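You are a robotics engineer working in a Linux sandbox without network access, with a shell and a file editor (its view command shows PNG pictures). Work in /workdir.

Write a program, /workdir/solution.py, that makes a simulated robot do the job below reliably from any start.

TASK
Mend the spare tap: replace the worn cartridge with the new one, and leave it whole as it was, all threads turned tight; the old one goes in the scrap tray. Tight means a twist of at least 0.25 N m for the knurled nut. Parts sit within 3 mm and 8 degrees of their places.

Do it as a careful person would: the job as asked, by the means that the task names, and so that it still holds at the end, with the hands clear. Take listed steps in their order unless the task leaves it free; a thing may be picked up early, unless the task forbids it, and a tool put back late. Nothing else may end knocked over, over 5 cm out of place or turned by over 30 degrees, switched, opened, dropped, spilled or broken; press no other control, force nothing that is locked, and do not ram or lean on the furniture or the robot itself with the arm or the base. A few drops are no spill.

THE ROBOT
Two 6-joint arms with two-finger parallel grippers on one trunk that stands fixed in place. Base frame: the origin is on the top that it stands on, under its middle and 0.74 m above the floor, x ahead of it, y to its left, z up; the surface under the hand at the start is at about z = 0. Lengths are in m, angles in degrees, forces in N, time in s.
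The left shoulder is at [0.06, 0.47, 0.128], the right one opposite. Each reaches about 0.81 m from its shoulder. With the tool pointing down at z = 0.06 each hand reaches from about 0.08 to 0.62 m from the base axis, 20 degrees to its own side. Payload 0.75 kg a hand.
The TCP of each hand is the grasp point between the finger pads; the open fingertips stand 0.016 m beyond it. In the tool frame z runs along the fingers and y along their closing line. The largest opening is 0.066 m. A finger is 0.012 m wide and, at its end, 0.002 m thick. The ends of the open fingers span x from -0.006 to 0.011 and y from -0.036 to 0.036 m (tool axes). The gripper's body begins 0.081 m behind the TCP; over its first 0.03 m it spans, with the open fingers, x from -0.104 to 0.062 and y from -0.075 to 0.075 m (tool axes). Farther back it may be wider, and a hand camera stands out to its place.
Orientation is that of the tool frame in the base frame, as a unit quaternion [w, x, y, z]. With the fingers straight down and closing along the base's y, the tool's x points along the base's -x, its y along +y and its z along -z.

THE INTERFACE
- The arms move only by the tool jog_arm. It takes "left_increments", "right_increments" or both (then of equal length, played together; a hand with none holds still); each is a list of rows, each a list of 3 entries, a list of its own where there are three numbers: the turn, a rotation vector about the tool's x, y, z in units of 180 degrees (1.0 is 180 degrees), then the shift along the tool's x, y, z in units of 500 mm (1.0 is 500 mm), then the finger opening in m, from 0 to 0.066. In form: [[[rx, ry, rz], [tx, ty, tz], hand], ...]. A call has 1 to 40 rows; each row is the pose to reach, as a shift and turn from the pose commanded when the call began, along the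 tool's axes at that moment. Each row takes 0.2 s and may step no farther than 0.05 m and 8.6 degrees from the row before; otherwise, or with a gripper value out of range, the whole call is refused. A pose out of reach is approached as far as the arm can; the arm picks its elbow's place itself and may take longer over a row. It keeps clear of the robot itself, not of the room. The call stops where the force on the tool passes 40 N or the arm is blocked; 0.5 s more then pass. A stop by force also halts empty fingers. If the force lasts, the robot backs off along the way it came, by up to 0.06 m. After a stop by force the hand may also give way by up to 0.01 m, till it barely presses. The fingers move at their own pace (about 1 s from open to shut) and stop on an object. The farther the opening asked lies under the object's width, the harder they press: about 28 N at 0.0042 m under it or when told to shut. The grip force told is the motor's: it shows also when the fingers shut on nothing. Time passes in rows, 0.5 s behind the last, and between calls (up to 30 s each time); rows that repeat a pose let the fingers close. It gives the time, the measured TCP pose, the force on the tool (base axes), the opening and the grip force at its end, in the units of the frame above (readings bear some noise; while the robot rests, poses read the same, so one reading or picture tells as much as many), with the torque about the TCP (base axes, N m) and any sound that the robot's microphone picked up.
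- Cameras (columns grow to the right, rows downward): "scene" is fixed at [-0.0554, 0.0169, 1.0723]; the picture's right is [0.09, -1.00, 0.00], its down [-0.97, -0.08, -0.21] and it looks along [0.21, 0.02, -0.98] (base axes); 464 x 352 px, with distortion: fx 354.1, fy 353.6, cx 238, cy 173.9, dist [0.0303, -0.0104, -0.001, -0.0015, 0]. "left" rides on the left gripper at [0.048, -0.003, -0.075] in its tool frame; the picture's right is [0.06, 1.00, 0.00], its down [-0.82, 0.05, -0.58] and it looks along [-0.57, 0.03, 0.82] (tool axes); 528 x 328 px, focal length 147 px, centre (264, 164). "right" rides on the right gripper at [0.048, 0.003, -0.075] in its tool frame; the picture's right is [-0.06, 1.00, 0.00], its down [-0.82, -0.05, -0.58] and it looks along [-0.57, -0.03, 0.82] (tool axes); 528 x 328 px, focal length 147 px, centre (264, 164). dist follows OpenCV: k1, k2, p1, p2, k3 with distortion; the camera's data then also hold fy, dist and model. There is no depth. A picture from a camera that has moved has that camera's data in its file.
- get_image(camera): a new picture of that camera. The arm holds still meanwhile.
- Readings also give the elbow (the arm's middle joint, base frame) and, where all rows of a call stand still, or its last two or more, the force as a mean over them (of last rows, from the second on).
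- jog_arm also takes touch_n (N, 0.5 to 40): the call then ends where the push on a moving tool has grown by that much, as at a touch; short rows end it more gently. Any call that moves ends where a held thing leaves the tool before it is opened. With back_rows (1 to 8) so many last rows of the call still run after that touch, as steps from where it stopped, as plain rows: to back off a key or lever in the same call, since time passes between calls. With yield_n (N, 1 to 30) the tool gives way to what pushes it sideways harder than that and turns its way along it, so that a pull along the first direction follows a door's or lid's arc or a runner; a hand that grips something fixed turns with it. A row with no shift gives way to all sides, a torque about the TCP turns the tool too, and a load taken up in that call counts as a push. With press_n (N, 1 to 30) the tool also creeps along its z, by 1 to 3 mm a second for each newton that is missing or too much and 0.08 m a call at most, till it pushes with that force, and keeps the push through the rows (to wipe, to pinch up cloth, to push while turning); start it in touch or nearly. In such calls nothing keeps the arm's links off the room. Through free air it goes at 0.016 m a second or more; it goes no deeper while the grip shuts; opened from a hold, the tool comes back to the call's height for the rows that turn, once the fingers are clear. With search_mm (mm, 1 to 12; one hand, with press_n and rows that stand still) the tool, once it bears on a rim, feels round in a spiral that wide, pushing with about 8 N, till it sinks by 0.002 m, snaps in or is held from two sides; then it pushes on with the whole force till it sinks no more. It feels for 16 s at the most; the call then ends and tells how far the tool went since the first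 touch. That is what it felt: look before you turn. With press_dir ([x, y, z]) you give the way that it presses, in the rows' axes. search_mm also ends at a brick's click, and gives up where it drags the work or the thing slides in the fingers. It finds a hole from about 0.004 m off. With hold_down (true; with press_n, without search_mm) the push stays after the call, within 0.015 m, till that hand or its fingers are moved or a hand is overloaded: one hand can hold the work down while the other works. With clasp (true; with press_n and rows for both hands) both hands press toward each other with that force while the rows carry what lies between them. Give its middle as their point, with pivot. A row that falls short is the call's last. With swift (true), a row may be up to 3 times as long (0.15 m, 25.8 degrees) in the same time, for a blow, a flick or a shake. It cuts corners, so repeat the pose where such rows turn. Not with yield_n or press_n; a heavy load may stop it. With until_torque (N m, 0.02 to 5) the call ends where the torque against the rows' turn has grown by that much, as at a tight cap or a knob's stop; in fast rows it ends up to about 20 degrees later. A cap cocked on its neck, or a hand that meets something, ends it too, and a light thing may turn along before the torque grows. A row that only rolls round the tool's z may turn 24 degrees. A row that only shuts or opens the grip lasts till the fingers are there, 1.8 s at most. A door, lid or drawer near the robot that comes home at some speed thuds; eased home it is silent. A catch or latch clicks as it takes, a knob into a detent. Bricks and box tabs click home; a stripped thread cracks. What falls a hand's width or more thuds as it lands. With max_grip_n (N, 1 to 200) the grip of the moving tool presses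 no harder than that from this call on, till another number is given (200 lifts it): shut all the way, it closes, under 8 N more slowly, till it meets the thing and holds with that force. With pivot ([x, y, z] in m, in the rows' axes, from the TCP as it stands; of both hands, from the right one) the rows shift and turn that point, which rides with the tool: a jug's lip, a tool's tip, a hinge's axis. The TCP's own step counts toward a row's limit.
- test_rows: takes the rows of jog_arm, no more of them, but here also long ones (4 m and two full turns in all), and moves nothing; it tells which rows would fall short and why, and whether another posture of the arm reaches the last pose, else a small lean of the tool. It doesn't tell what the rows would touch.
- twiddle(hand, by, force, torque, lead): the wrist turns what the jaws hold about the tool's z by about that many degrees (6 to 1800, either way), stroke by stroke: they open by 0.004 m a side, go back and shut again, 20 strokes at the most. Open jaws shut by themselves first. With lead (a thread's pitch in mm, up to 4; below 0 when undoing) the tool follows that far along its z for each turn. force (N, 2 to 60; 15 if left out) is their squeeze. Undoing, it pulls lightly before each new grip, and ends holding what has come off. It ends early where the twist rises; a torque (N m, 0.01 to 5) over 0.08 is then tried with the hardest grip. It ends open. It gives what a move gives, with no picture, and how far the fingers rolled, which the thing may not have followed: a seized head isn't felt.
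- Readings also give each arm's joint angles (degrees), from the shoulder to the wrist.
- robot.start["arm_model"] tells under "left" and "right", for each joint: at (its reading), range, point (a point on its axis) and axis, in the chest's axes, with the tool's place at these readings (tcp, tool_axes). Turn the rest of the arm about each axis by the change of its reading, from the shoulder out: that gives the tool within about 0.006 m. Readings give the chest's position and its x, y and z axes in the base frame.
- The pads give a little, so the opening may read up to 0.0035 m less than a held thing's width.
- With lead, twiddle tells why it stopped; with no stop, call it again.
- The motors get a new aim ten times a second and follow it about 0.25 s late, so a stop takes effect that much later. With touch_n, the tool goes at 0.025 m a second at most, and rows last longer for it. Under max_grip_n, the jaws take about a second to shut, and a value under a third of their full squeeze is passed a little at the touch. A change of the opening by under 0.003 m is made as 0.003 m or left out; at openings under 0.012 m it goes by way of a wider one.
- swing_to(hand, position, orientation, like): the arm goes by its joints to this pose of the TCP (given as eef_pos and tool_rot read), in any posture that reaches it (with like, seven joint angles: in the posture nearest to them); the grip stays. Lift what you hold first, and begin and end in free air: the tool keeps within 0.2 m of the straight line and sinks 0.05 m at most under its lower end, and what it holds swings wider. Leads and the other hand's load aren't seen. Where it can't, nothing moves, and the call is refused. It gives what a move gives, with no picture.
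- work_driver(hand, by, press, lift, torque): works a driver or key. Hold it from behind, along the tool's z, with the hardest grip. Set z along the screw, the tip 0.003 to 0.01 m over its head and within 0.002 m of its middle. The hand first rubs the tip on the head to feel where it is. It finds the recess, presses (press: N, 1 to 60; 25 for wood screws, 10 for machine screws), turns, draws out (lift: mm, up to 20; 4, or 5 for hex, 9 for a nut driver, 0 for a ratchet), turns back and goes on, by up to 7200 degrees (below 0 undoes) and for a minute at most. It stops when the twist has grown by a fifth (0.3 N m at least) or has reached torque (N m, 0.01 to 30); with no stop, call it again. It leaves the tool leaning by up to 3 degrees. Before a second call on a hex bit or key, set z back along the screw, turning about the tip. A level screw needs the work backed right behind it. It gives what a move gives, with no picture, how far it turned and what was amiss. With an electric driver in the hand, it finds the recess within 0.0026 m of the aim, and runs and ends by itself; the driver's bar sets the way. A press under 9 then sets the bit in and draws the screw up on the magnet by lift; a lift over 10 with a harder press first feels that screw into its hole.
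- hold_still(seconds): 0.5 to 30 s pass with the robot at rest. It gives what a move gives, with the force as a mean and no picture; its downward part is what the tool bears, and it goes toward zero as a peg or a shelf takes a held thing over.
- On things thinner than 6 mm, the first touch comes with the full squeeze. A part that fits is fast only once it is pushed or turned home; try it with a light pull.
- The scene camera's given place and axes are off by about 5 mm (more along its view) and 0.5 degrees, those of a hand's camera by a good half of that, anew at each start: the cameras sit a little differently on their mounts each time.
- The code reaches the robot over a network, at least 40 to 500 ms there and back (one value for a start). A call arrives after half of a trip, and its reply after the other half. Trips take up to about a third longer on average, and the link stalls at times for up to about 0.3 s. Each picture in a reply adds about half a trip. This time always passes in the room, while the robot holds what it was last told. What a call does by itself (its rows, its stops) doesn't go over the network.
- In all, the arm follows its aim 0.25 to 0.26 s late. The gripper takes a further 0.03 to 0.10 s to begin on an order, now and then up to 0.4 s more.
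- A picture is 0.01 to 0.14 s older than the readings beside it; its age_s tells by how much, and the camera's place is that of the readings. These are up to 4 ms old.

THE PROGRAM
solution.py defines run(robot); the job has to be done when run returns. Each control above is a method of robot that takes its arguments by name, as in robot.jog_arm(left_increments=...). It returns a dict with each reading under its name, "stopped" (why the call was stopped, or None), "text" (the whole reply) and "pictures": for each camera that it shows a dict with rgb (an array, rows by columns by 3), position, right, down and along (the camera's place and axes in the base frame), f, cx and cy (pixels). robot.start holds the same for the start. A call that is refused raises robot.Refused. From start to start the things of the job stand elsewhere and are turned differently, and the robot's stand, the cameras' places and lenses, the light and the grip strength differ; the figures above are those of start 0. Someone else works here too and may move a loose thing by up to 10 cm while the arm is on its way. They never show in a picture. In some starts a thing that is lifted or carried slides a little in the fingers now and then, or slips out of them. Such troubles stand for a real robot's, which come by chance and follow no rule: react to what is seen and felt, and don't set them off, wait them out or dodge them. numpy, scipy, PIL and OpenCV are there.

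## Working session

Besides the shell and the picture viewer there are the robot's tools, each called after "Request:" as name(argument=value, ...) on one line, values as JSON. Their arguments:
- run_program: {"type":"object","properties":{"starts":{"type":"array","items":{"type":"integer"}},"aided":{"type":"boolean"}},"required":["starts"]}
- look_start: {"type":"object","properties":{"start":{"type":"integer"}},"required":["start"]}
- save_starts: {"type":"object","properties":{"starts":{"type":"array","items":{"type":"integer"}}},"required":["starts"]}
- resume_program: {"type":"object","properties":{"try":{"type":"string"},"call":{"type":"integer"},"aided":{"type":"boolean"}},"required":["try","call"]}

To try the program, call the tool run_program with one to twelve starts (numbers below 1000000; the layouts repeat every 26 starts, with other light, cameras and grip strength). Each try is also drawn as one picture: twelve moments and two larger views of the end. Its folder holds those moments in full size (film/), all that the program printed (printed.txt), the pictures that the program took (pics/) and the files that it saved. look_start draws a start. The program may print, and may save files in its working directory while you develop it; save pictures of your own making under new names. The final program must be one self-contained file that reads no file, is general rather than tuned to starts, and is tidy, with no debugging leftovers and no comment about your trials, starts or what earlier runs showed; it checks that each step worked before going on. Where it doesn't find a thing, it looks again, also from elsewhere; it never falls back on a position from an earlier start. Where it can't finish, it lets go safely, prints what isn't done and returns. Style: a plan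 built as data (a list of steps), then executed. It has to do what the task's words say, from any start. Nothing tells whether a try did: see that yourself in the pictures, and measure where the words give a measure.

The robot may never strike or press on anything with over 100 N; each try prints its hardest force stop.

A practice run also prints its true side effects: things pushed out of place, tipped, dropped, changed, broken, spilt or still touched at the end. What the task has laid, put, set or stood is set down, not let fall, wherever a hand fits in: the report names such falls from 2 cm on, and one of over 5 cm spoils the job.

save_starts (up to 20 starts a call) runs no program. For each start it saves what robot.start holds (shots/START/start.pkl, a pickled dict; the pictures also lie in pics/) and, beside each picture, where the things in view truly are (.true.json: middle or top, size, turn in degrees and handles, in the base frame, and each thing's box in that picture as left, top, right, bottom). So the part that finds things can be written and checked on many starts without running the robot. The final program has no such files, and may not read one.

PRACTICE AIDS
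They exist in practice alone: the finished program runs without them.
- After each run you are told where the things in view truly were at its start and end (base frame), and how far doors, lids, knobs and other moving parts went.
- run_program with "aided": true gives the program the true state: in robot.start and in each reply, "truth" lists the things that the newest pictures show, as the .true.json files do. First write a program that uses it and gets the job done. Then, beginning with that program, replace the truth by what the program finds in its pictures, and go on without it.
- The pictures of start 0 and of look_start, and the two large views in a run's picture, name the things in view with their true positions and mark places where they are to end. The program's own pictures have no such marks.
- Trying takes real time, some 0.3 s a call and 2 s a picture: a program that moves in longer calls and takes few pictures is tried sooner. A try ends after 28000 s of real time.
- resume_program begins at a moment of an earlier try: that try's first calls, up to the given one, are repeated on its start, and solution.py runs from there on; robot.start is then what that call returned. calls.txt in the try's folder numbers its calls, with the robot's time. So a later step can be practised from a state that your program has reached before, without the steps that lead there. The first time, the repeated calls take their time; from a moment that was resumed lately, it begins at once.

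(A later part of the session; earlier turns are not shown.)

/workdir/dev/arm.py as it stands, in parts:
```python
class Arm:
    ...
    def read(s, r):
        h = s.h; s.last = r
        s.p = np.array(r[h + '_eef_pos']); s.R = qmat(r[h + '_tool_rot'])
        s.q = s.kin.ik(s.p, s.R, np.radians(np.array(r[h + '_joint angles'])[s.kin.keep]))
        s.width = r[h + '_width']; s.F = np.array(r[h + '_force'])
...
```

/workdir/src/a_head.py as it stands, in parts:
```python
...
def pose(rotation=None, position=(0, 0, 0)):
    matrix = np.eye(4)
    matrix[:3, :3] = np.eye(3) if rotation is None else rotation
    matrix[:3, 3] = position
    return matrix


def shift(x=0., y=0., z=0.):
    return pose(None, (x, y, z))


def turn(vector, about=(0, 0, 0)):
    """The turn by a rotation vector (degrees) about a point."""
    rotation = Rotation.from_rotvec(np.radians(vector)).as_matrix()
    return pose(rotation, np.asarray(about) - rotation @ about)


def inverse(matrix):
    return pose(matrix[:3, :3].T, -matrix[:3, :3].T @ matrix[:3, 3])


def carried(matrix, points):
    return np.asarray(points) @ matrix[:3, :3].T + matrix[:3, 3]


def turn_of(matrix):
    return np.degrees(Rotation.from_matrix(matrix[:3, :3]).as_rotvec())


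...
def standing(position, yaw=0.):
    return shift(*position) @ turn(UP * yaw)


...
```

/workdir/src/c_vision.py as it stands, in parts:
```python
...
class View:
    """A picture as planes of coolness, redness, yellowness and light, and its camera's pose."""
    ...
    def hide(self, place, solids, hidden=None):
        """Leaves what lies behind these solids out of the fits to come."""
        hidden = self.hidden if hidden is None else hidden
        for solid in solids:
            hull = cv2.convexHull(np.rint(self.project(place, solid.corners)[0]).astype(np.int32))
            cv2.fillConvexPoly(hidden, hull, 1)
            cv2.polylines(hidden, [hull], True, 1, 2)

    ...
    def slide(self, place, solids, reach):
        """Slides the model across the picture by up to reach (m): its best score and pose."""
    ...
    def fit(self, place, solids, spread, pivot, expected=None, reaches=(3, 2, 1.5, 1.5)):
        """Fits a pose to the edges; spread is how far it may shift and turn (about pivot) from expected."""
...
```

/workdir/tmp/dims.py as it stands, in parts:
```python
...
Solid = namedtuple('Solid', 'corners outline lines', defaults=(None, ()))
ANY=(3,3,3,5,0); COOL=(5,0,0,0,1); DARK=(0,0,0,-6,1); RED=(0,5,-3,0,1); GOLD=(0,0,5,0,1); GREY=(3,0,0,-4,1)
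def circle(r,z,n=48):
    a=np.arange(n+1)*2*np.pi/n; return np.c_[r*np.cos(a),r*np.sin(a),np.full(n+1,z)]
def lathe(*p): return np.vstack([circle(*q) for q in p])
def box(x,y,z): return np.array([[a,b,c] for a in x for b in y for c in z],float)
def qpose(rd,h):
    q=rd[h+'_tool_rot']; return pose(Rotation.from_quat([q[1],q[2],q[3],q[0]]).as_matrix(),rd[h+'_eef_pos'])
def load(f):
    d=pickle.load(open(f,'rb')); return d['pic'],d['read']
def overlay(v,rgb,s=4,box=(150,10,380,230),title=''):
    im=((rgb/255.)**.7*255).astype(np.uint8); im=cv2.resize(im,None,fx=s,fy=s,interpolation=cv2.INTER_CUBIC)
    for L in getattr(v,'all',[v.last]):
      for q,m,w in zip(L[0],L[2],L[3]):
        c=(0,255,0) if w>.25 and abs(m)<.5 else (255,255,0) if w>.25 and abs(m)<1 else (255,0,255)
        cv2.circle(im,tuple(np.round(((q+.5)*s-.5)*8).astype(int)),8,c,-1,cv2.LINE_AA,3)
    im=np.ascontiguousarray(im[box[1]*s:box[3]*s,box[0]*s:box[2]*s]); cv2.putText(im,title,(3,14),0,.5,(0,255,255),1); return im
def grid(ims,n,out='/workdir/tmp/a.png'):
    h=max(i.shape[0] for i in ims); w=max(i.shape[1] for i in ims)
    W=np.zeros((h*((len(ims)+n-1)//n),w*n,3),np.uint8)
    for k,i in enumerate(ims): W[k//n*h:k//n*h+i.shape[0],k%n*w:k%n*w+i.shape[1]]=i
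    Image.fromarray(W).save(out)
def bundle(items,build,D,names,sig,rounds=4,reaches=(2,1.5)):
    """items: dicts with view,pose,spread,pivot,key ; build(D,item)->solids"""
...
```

View /workdir/tmp/a.png

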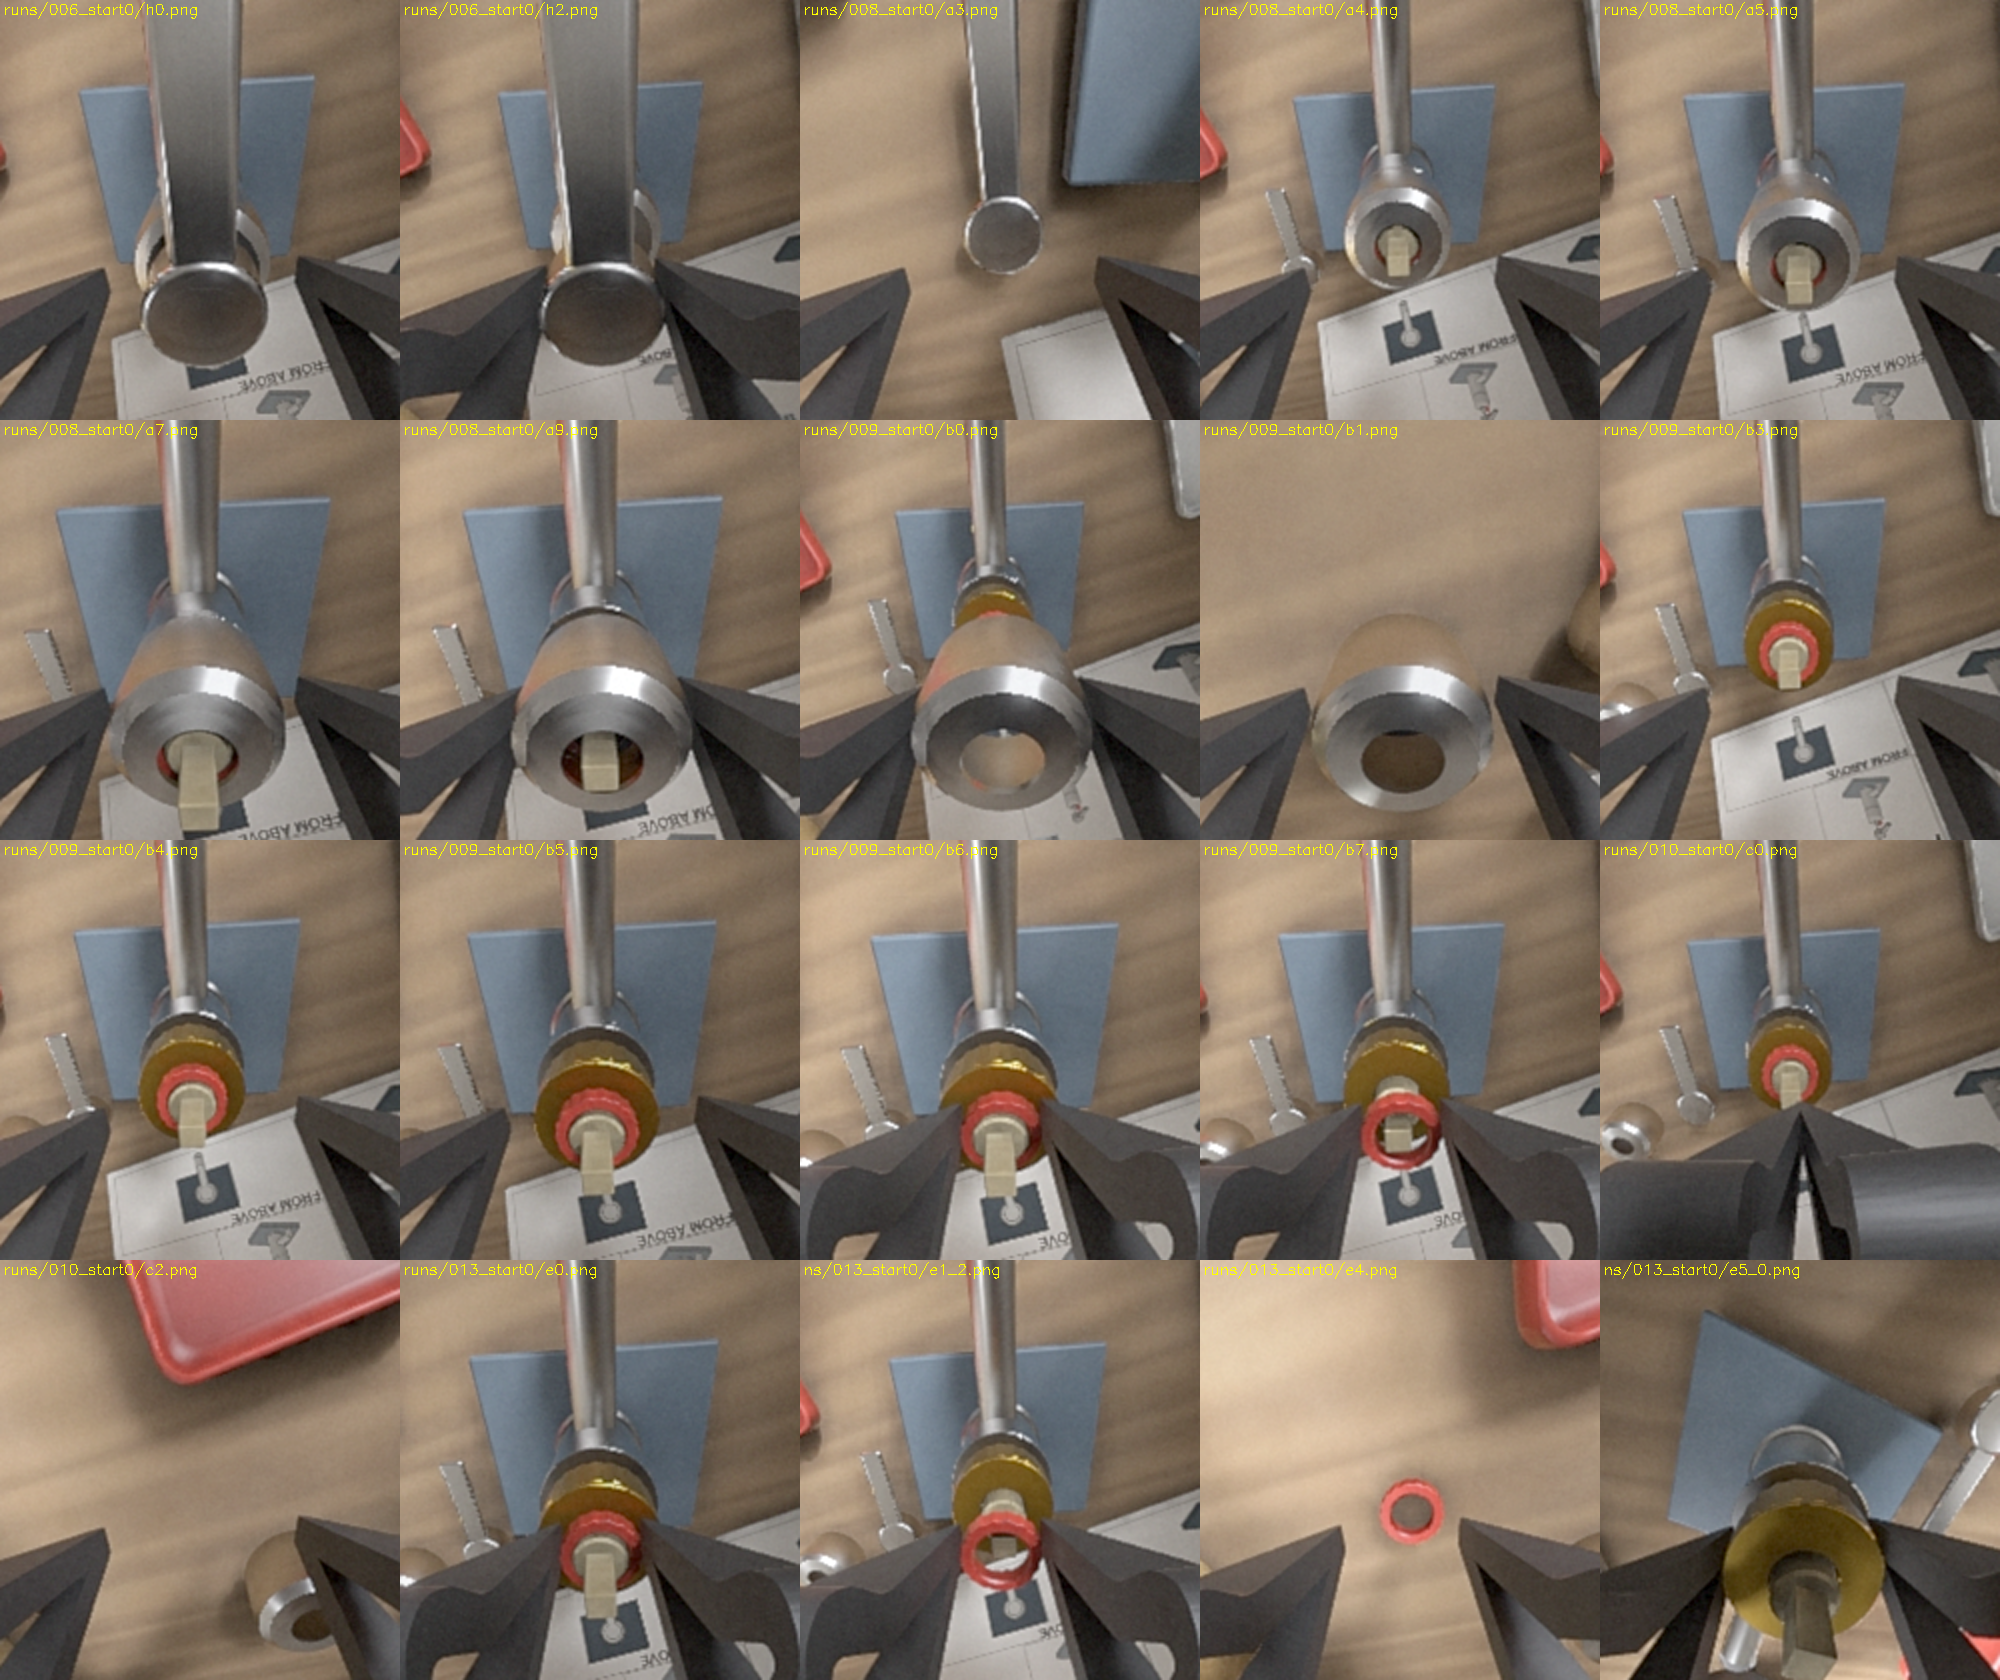

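View /workdir/tmp/b.png

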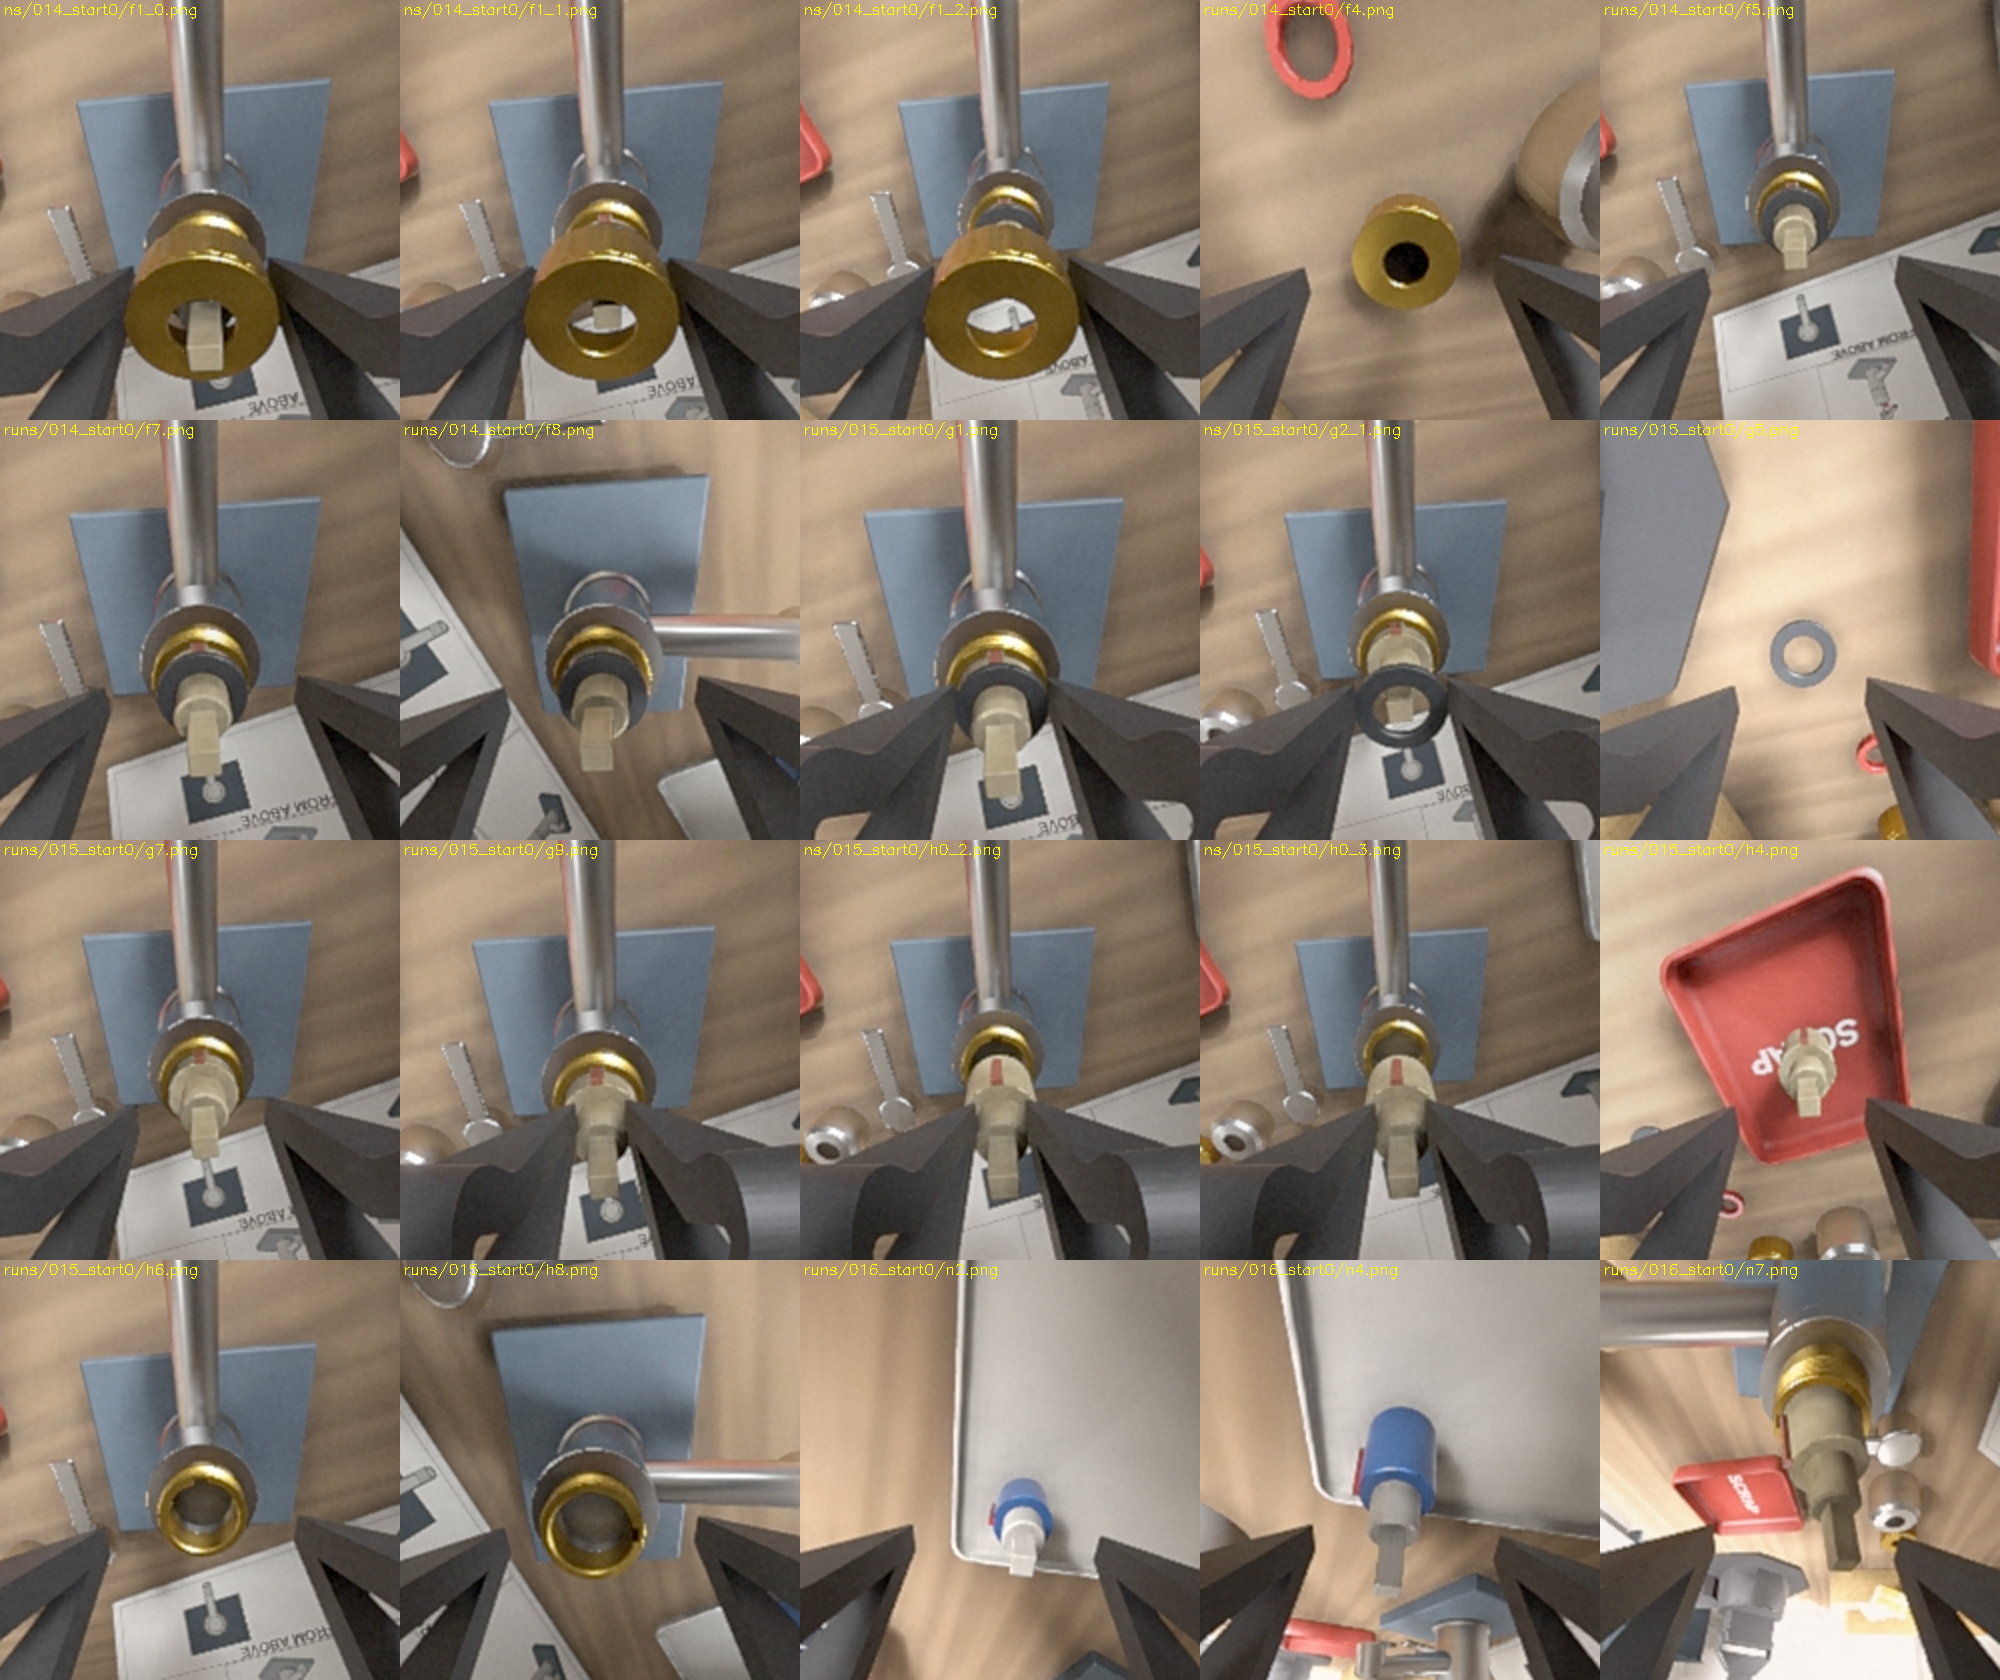

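```bash
cd /workdir && grep -h TRUTH runs/01[3-6]_start0/printed.txt | awk '!s[$3$4]++' | cut -c1-260; cat > tmp/m1.py <<'EOF'
exec(open('/workdir/tmp/dims.py').read())
def fingers(w):
    line=np.array([[.015,.0174,-.02],[.0076,.0018,.016],[.0076,0,.016],[-.002,0,.016],[-.0162,.0037,-.025]])+[0,w/2+.0003,0]
    back=np.array([[.02,.03,-.045],[-.02,.03,-.045],[-.023,.006,-.045]])+[0,w/2,0]
    return [Solid(np.vstack([line,back])*[1,s,1],None,[(line*[1,s,1],GREY)]) for s in (-1,1)]
d0=pickle.load(open('/workdir/shots/0/start.pkl','rb'))
def mounts(s):
    d=pickle.load(open(f'/workdir/shots/{s}/start.pkl','rb')); out={}
    for h in ('left','right'):
        v=View(d['pictures'][h]); nominal=v.camera=inverse(qpose(d,h))@v.camera; sol=fingers(d[h+'_width']); I=np.eye(4)
        T=v.slide(I,sol,.007)[1]; T=v.fit(T,sol,[.0025]*3+[.3]*3,v.camera[:3,3],I,(5,3,2,1.5)).pose
        out[h]=(nominal,inverse(T)@nominal)
    return out
MO={s:mounts(s) for s in (0,5,12,23)}
def getview(f,h='right'):
    s=int(f.split('/')[0].split('start')[1]); P,rd=load(f'/workdir/runs/{f}.pkl'); v=View(P); nom,true=MO[s][h]
    v.tool=v.camera@inverse(nom); v.camera=v.tool@true; v.rgb=P['rgb']; v.width=rd[h+'_width']; v.hide(v.tool,fingers(v.width)); v.name=f; return v
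def placed(solids,T): return [Solid(carried(T,s.corners),s.outline,[(carried(T,l),c) for l,c in s.lines]) for s in solids]
def neg(c): return tuple(-x for x in c[:4])+(c[4],)
def base(D):
    return [Solid(box((-D['px'],D['px']),(-.075,.075),(0,D['pz'])),COOL),
            Solid(lathe((D['er'],D['pz']),(D['er'],D['ez'])),ANY),
            Solid(box((-.119,-.02),(-.013,.013),(.06,.09))),
            Solid(lathe((D['br'],.09),(D['br'],.115)),None,[(circle(D['br'],.115),ANY)])]
def neck(D,empty=False):
    return [Solid(lathe((D['nr'],.115),(D['nr'],.133)),GOLD,[(circle(D['bore'],.133),ANY)] if empty else [])]
def cart(D,z0=0,top=0):
    out=[Solid(lathe((.015,z0),(.015,D['cz'])),ANY),Solid(box((-.017,-.015),(-D['ribw'],D['ribw']),(max(z0,D['ribz']),D['cz'])),RED)] if z0<D['cz'] else []
    if z0<D['cn']: out.append(Solid(lathe((D['cr'],max(z0,D['cz'])),(D['cr'],D['cn'])),ANY))
    return out+[Solid(box((-D['sw'],D['sw']),(-D['sw'],D['sw']),(max(z0,D['cn']),.074)),ANY)]
def washer(D): return [Solid(lathe((D['wr'],0),(D['wr'],.004)),GREY,[(circle(D['wh'],.004),neg(GREY))])]
def nut(D): return [Solid(lathe((D['ur'],0),(D['ur'],.025)),GOLD,[(circle(D['uh'],.025),ANY)])]
def ring(D): return [Solid(lathe((D['rr'],0),(D['rr'],.008)),RED,[(circle(D['rh'],.008),ANY)])]
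def dome(D): return [Solid(lathe((D['dr'],0),(D['dr'],D['dz']),(D['dt'],.047)),ANY,[(circle(D['dr'],D['dz']),ANY),(circle(D['dt'],.047),ANY),(circle(D['dh'],.047),ANY)])]
def handle(D): return [Solid(lathe((.019,0),(.019,.02))),Solid(box((-D['ll'],-.018),(-D['lw'],D['lw']),(D['lz0'],D['lz'])),ANY),Solid(lathe((.019,.018),(.019,D['hz'])),None,[(circle(.019,D['hz']),ANY)])]
D=dict(px=.06,pz=.014,er=.031,ez=.018,br=.0255,nr=.019,bore=.0158,cz=.034,ribw=.002,ribz=.012,cr=.00865,cn=.054,sw=.0047,wr=.016,wh=.0097,ur=.023,uh=.01,rr=.014,rh=.0095,dr=.0265,dz=.04,dt=.0215,dh=.011,ll=.08,lw=.01,lz0=.017,lz=.022,hz=.024)
def tap(D,stage):
    s=base(D); C=lambda z: placed(cart(D,z-.107),shift(z=.107)); Z=lambda f,z: placed(f(D),shift(z=z))
    if stage==0: return s+neck(D,True)
    if stage==1: return s+neck(D)+C(.133)
    if stage==2: return s+neck(D)+C(.133)[:2]+Z(washer,.141)+C(.145)
    if stage==3: return s+Z(nut,.123)+C(.148)
    if stage==4: return s+Z(nut,.123)+Z(ring,.148)+C(.156)
    if stage==5: return s+Z(dome,.115)+C(.161)
    if stage==6: return s+Z(dome,.115)+Z(handle,.165)
AX={0:(.254,-.043,-16)}
for s in (5,12,23):
    T={t['name']:t for t in json.load(open(glob.glob(f'/workdir/shots/{s}/pics/*scene*.true.json')[0]))['things'] if 'centre' in t}
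    AX[s]=(*T['dome cover']['centre'][:2],T['spare tap']['yaw']+90)
def tapitem(f,stage,h='right'):
    v=getview(f,h); s=int(f.split('/')[0].split('start')[1]); E=standing((*AX[s][:2],0),AX[s][2]); piv=E[:3,3]+[0,0,.16]
    best=None
    for tx in (-4,-2,0,2,4):
        for ty in (-4,-2,0,2,4):
            T=turn([tx,ty,0],piv)@E; sp=[.005]*3+[4]*3
            f1=v.fit(T,tap(D,stage)[:1]+[Solid(q.corners) for q in tap(D,stage)[1:]],sp,piv,E,(6,4,2))
            if best is None or f1.support[0]>best.support[0]: best=f1
    T=best.pose; best=None
    for dx in (-.004,0,.004):
        for dy in (-.004,0,.004):
            T1=turn(np.array([-dy,dx,0])/.15*57.3,T[:3,3])@T
            f1=v.fit(T1,tap(D,stage),sp,piv,E,(3,2,1.5))
            if best is None or f1.support.sum()>best.support.sum(): best=f1
    return dict(view=v,pose=best.pose,expected=E,spread=np.array(sp),pivot=piv,stage=stage)
EOF
cat > tmp/m2.py <<'EOF'
exec(open('/workdir/tmp/m1.py').read())
L=[('015_start0/h%d'%k,0) for k in (5,6,7,8)]+[('015_start0/g%d'%k,1) for k in (6,7,8)]+[('014_start0/f%d'%k,2) for k in (5,6,7,8)]+[('009_start0/b%d'%k,4) for k in (3,4,5)]+[('008_start0/a%d'%k,5) for k in (4,5,6,7)]+[('005_start0/p%d'%k,6) for k in (0,2,4,6,8,10)]+[('006_start0/h0',6),('011_start12/s001',6)]
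items=[tapitem(*l) for l in L]+[tapitem('011_start5/s001',6,'left'),tapitem('011_start23/s001',6,'left')]
names='px pz er ez br nr bore cz ribw cr cn sw wr wh ur rr rh dr dz dt dh lw lz hz'.split()
D=bundle(items,lambda D,it:tap(D,it['stage']),D,names,{},rounds=5)
pickle.dump(D,open('/workdir/tmp/D.pkl','wb'))
ims=[]
for it in items:
    v=it['view']; f=v.fit(it['pose'],tap(D,it['stage']),it['spread'],it['pivot'],it['expected']); 
    print(v.name,(carried(f.pose,[0,0,.16])-it['pivot'])*1000,turn_of(f.pose@inverse(it['expected'])),f.support)
    ims.append(overlay(v,v.rgb,3,(185,20,345,200),v.name))
grid(ims[0:16:2]+ims[16:20],4); grid(ims[20:],4,'/workdir/tmp/b.png')
EOF
time python tmp/m2.py
```

```text
   TRUTH {'name': 'limiter ring', 'centre': [0.256, -0.043, 0.152], 'size': [0.028, 0.028, 0.008], 'yaw': -108.0, 'tilt': 0, 'foot_top_z': [0.148, 0.156]}
   TRUTH {'name': 'spare tap', 'centre': [0.227, -0.036, 0.067], 'size': [0.15, 0.179, 0.133], 'yaw': -106.0, 'tilt': 0, 'foot_top_z': [0.0, 0.133]}
   TRUTH {'name': 'knurled nut', 'centre': [0.256, -0.044, 0.137], 'size': [0.046, 0.046, 0.025], 'yaw': -170.0, 'tilt': 0, 'foot_top_z': [0.124, 0.149]}
   TRUTH {'name': 'worn cartridge', 'centre': [0.254, -0.043, 0.144], 'size': [0.03, 0.032, 0.074], 'yaw': -105.0, 'tilt': 0, 'foot_top_z': [0.107, 0.181]}
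   TRUTH {'name': 'new cartridge', 'centre': [0.124, 0.138, 0.041], 'size': [0.03, 0.032, 0.074], 'yaw': -79.0, 'tilt': 0, 'foot_top_z': [0.004, 0.078]}
   TRUTH {'name': 'thrust washer', 'centre': [0.255, -0.043, 0.143], 'size': [0.032, 0.032, 0.004], 'yaw': -105.0, 'tilt': 0, 'foot_top_z': [0.141, 0.145]}
   TRUTH {'name': 'mixer handle', 'centre': [0.272, -0.157, 0.012], 'size': [0.038, 0.099, 0.024], 'yaw': -104.0, 'tilt': 0, 'foot_top_z': [0.0, 0.024]}
   TRUTH {'name': 'dome cover', 'centre': [0.304, -0.238, 0.024], 'size': [0.053, 0.053, 0.047], 'yaw': -103.0, 'tilt': 0, 'foot_top_z': [0.0, 0.047]}
   TRUTH {'name': 'scrap tray', 'top': [0.131, -0.227, 0.004], 'size': [0.104, 0.124], 'yaw': -89.0}
   TRUTH {'name': 'leaflet', 'centre': [0.457, 0.027, 0.133], 'size': [0.42, 0.193, 0.265], 'yaw': -86.0, 'tilt': 0, 'foot_top_z': [0.0, 0.265]}
   TRUTH {'name': 'parts tray', 'centre': [0.157, 0.206, 0.006], 'size': [0.2, 0.17, 0.012], 'yaw': -79.0, 'tilt': 0, 'foot_top_z': [0.0, 0.012]}
{'px': '60.14±0.06', 'pz': '16.88±0.26', 'er': '31.49±0.10', 'ez': '21.41±1.58', 'br': '25.79±0.07', 'nr': '19.04±0.07', 'bore': '16.37±0.10', 'cz': '34.87±0.57', 'ribw': '3.05±0.23', 'cr': '9.49±0.07', 'cn': '52.69±0.28', 'sw': '4.39±0.04', 'wr': '16.21±0.09', 'wh': '10.09±0.75', 'ur': '22.39±0.15', 'rr': '14.55±0.10', 'rh': '9.50±2.00', 'dr': '26.42±0.06', 'dz': '40.25±0.19', 'dt': '21.49±0.07', 'dh': '11.04±0.13', 'lw': '9.57±0.08', 'lz': '21.40±0.65', 'hz': '24.12±0.30'}
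015_start0/h5 [-1.88 -3.72  1.54] [ 0.63  2.63 -0.19] [ 0.99  0.77  0.00  0.81  0.65]
015_start0/h6 [-0.11 -4.01  1.03] [ 0.59  2.46 -0.53] [ 1.00  0.64  0.00  0.84  0.68]
015_start0/h7 [ 0.34 -4.02  2.24] [ 0.75  2.26 -0.70] [ 0.97  0.67  0.00  0.97  0.60]
015_start0/h8 [ 1.52 -5.08  0.60] [ 0.74  2.62 -1.06] [ 0.91  0.89  0.00  0.77  0.71]
015_start0/g6 [-1.75 -3.18  1.49] [ 0.40  2.46 -0.29] [ 0.99  0.75  0.00  0.73  0.56  0.81  0.64  0.50  0.89]
015_start0/g7 [-0.46 -3.62  1.10] [ 0.47  2.53 -0.59] [ 0.96  0.83  0.00  0.97  0.57  0.69  0.70  0.69  0.90]
015_start0/g8 [ 0.06 -3.83  0.84] [ 0.48  2.44 -0.71] [ 1.00  0.74  0.00  0.88  0.60  0.56  0.80  0.57  0.87]
014_start0/f5 [-2.23 -2.97  1.34] [ 0.41  2.24 -0.17] [ 0.99  0.74  0.00  0.85  0.65  0.00  0.90  0.68  0.97  0.81]
014_start0/f6 [-0.76 -3.66  1.35] [ 0.48  2.30 -0.49] [ 1.00  0.86  0.00  0.83  0.53  0.33  0.83  0.80  0.66  0.90]
014_start0/f7 [ 0.12 -3.92  0.85] [ 0.48  2.32 -0.66] [ 0.98  0.65  0.00  0.88  0.43  0.33  0.85  0.83  0.56  0.79]
014_start0/f8 [ 0.50 -4.67  0.92] [ 0.72  2.46 -0.93] [ 0.93  0.91  0.00  0.79  0.58  0.12  0.00  0.70  0.86  0.87]
009_start0/b3 [-3.89 -2.55  0.75] [ 0.61  2.62 -0.70] [ 0.99  0.73  0.00  0.94  0.63  1.00  0.96  0.78]
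009_start0/b4 [-2.59 -2.72  0.62] [ 0.60  2.63 -0.96] [ 1.00  0.73  0.00  0.98  0.59  1.00  0.93  0.85]
009_start0/b5 [-1.47 -3.12  0.68] [ 0.61  2.58 -1.25] [ 0.99  0.69  0.00  0.98  0.54  0.98  0.74  0.85]
008_start0/a4 [-2.51 -3.00 -0.77] [ 0.80  3.20 -0.78] [ 0.96  0.61  0.00  0.00  0.67  0.65]
008_start0/a5 [-1.42 -3.23 -1.68] [ 0.81  3.28 -1.05] [ 0.92  0.78  0.00  0.00  0.64  0.73]
008_start0/a6 [-1.61 -4.18 -3.70] [ 0.41  2.80 -0.88] [ 0.97  0.66  0.00  0.00  0.62  0.78]
008_start0/a7 [-6.98 -1.22  3.47] [-0.21 -0.02 -1.30] [ 0.89  0.64  0.00  0.00  0.38  0.24]
005_start0/p0 [-5.01 -2.32  0.27] [ 0.74  2.56 -0.17] [ 1.00  0.67  0.00  0.00  0.65  0.00  0.37  0.60]
005_start0/p2 [-2.93 -2.36 -0.23] [ 0.51  2.79 -0.98] [ 1.00  0.45  0.00  0.00  0.54  0.00  0.69  0.60]
005_start0/p4 [-1.89 -1.94 -0.90] [ 0.20  3.04 -1.27] [ 1.00  1.00  0.00  0.00  0.64  0.00  0.43  0.30]
005_start0/p6 [-4.56 -2.52 -2.20] [ 0.44  2.26 -0.59] [ 0.79  1.00  0.00  0.00  0.60  0.00  0.34  0.62]
005_start0/p8 [-3.76 -1.34 -2.81] [ 0.07  2.69 -0.86] [ 0.91  0.96  0.00  0.00  0.73  0.00  0.14  0.78]
005_start0/p10 [-2.74 -3.65 -0.91] [ 1.30  2.49  0.47] [ 0.89  0.52  0.00  0.00  0.62  0.00  0.40  0.36]
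006_start0/h0 [-2.78 -3.09 -0.63] [ 0.88  2.52 -0.81] [ 1.00  0.00  0.00  0.00  0.55  0.00  0.44  0.67]
011_start12/s001 [-14.56   7.26   6.41] [ 1.18  3.49 -3.24] [ 0.92  0.50  0.00  0.00  0.31  0.00  0.57  0.36]
011_start5/s001 [ 6.94  4.25  7.63] [ 3.38 -2.45 -2.43] [ 0.96  0.91  0.00  0.00  0.27  0.00  0.42  0.37]
011_start23/s001 [-0.28 -1.52 -1.08] [-1.01 -0.58 -0.13] [ 0.60  0.99  0.00  0.00  0.65  0.00  0.48  0.72]
real	1m13.799s
user	2m13.200s
sys	0m0.641s
```

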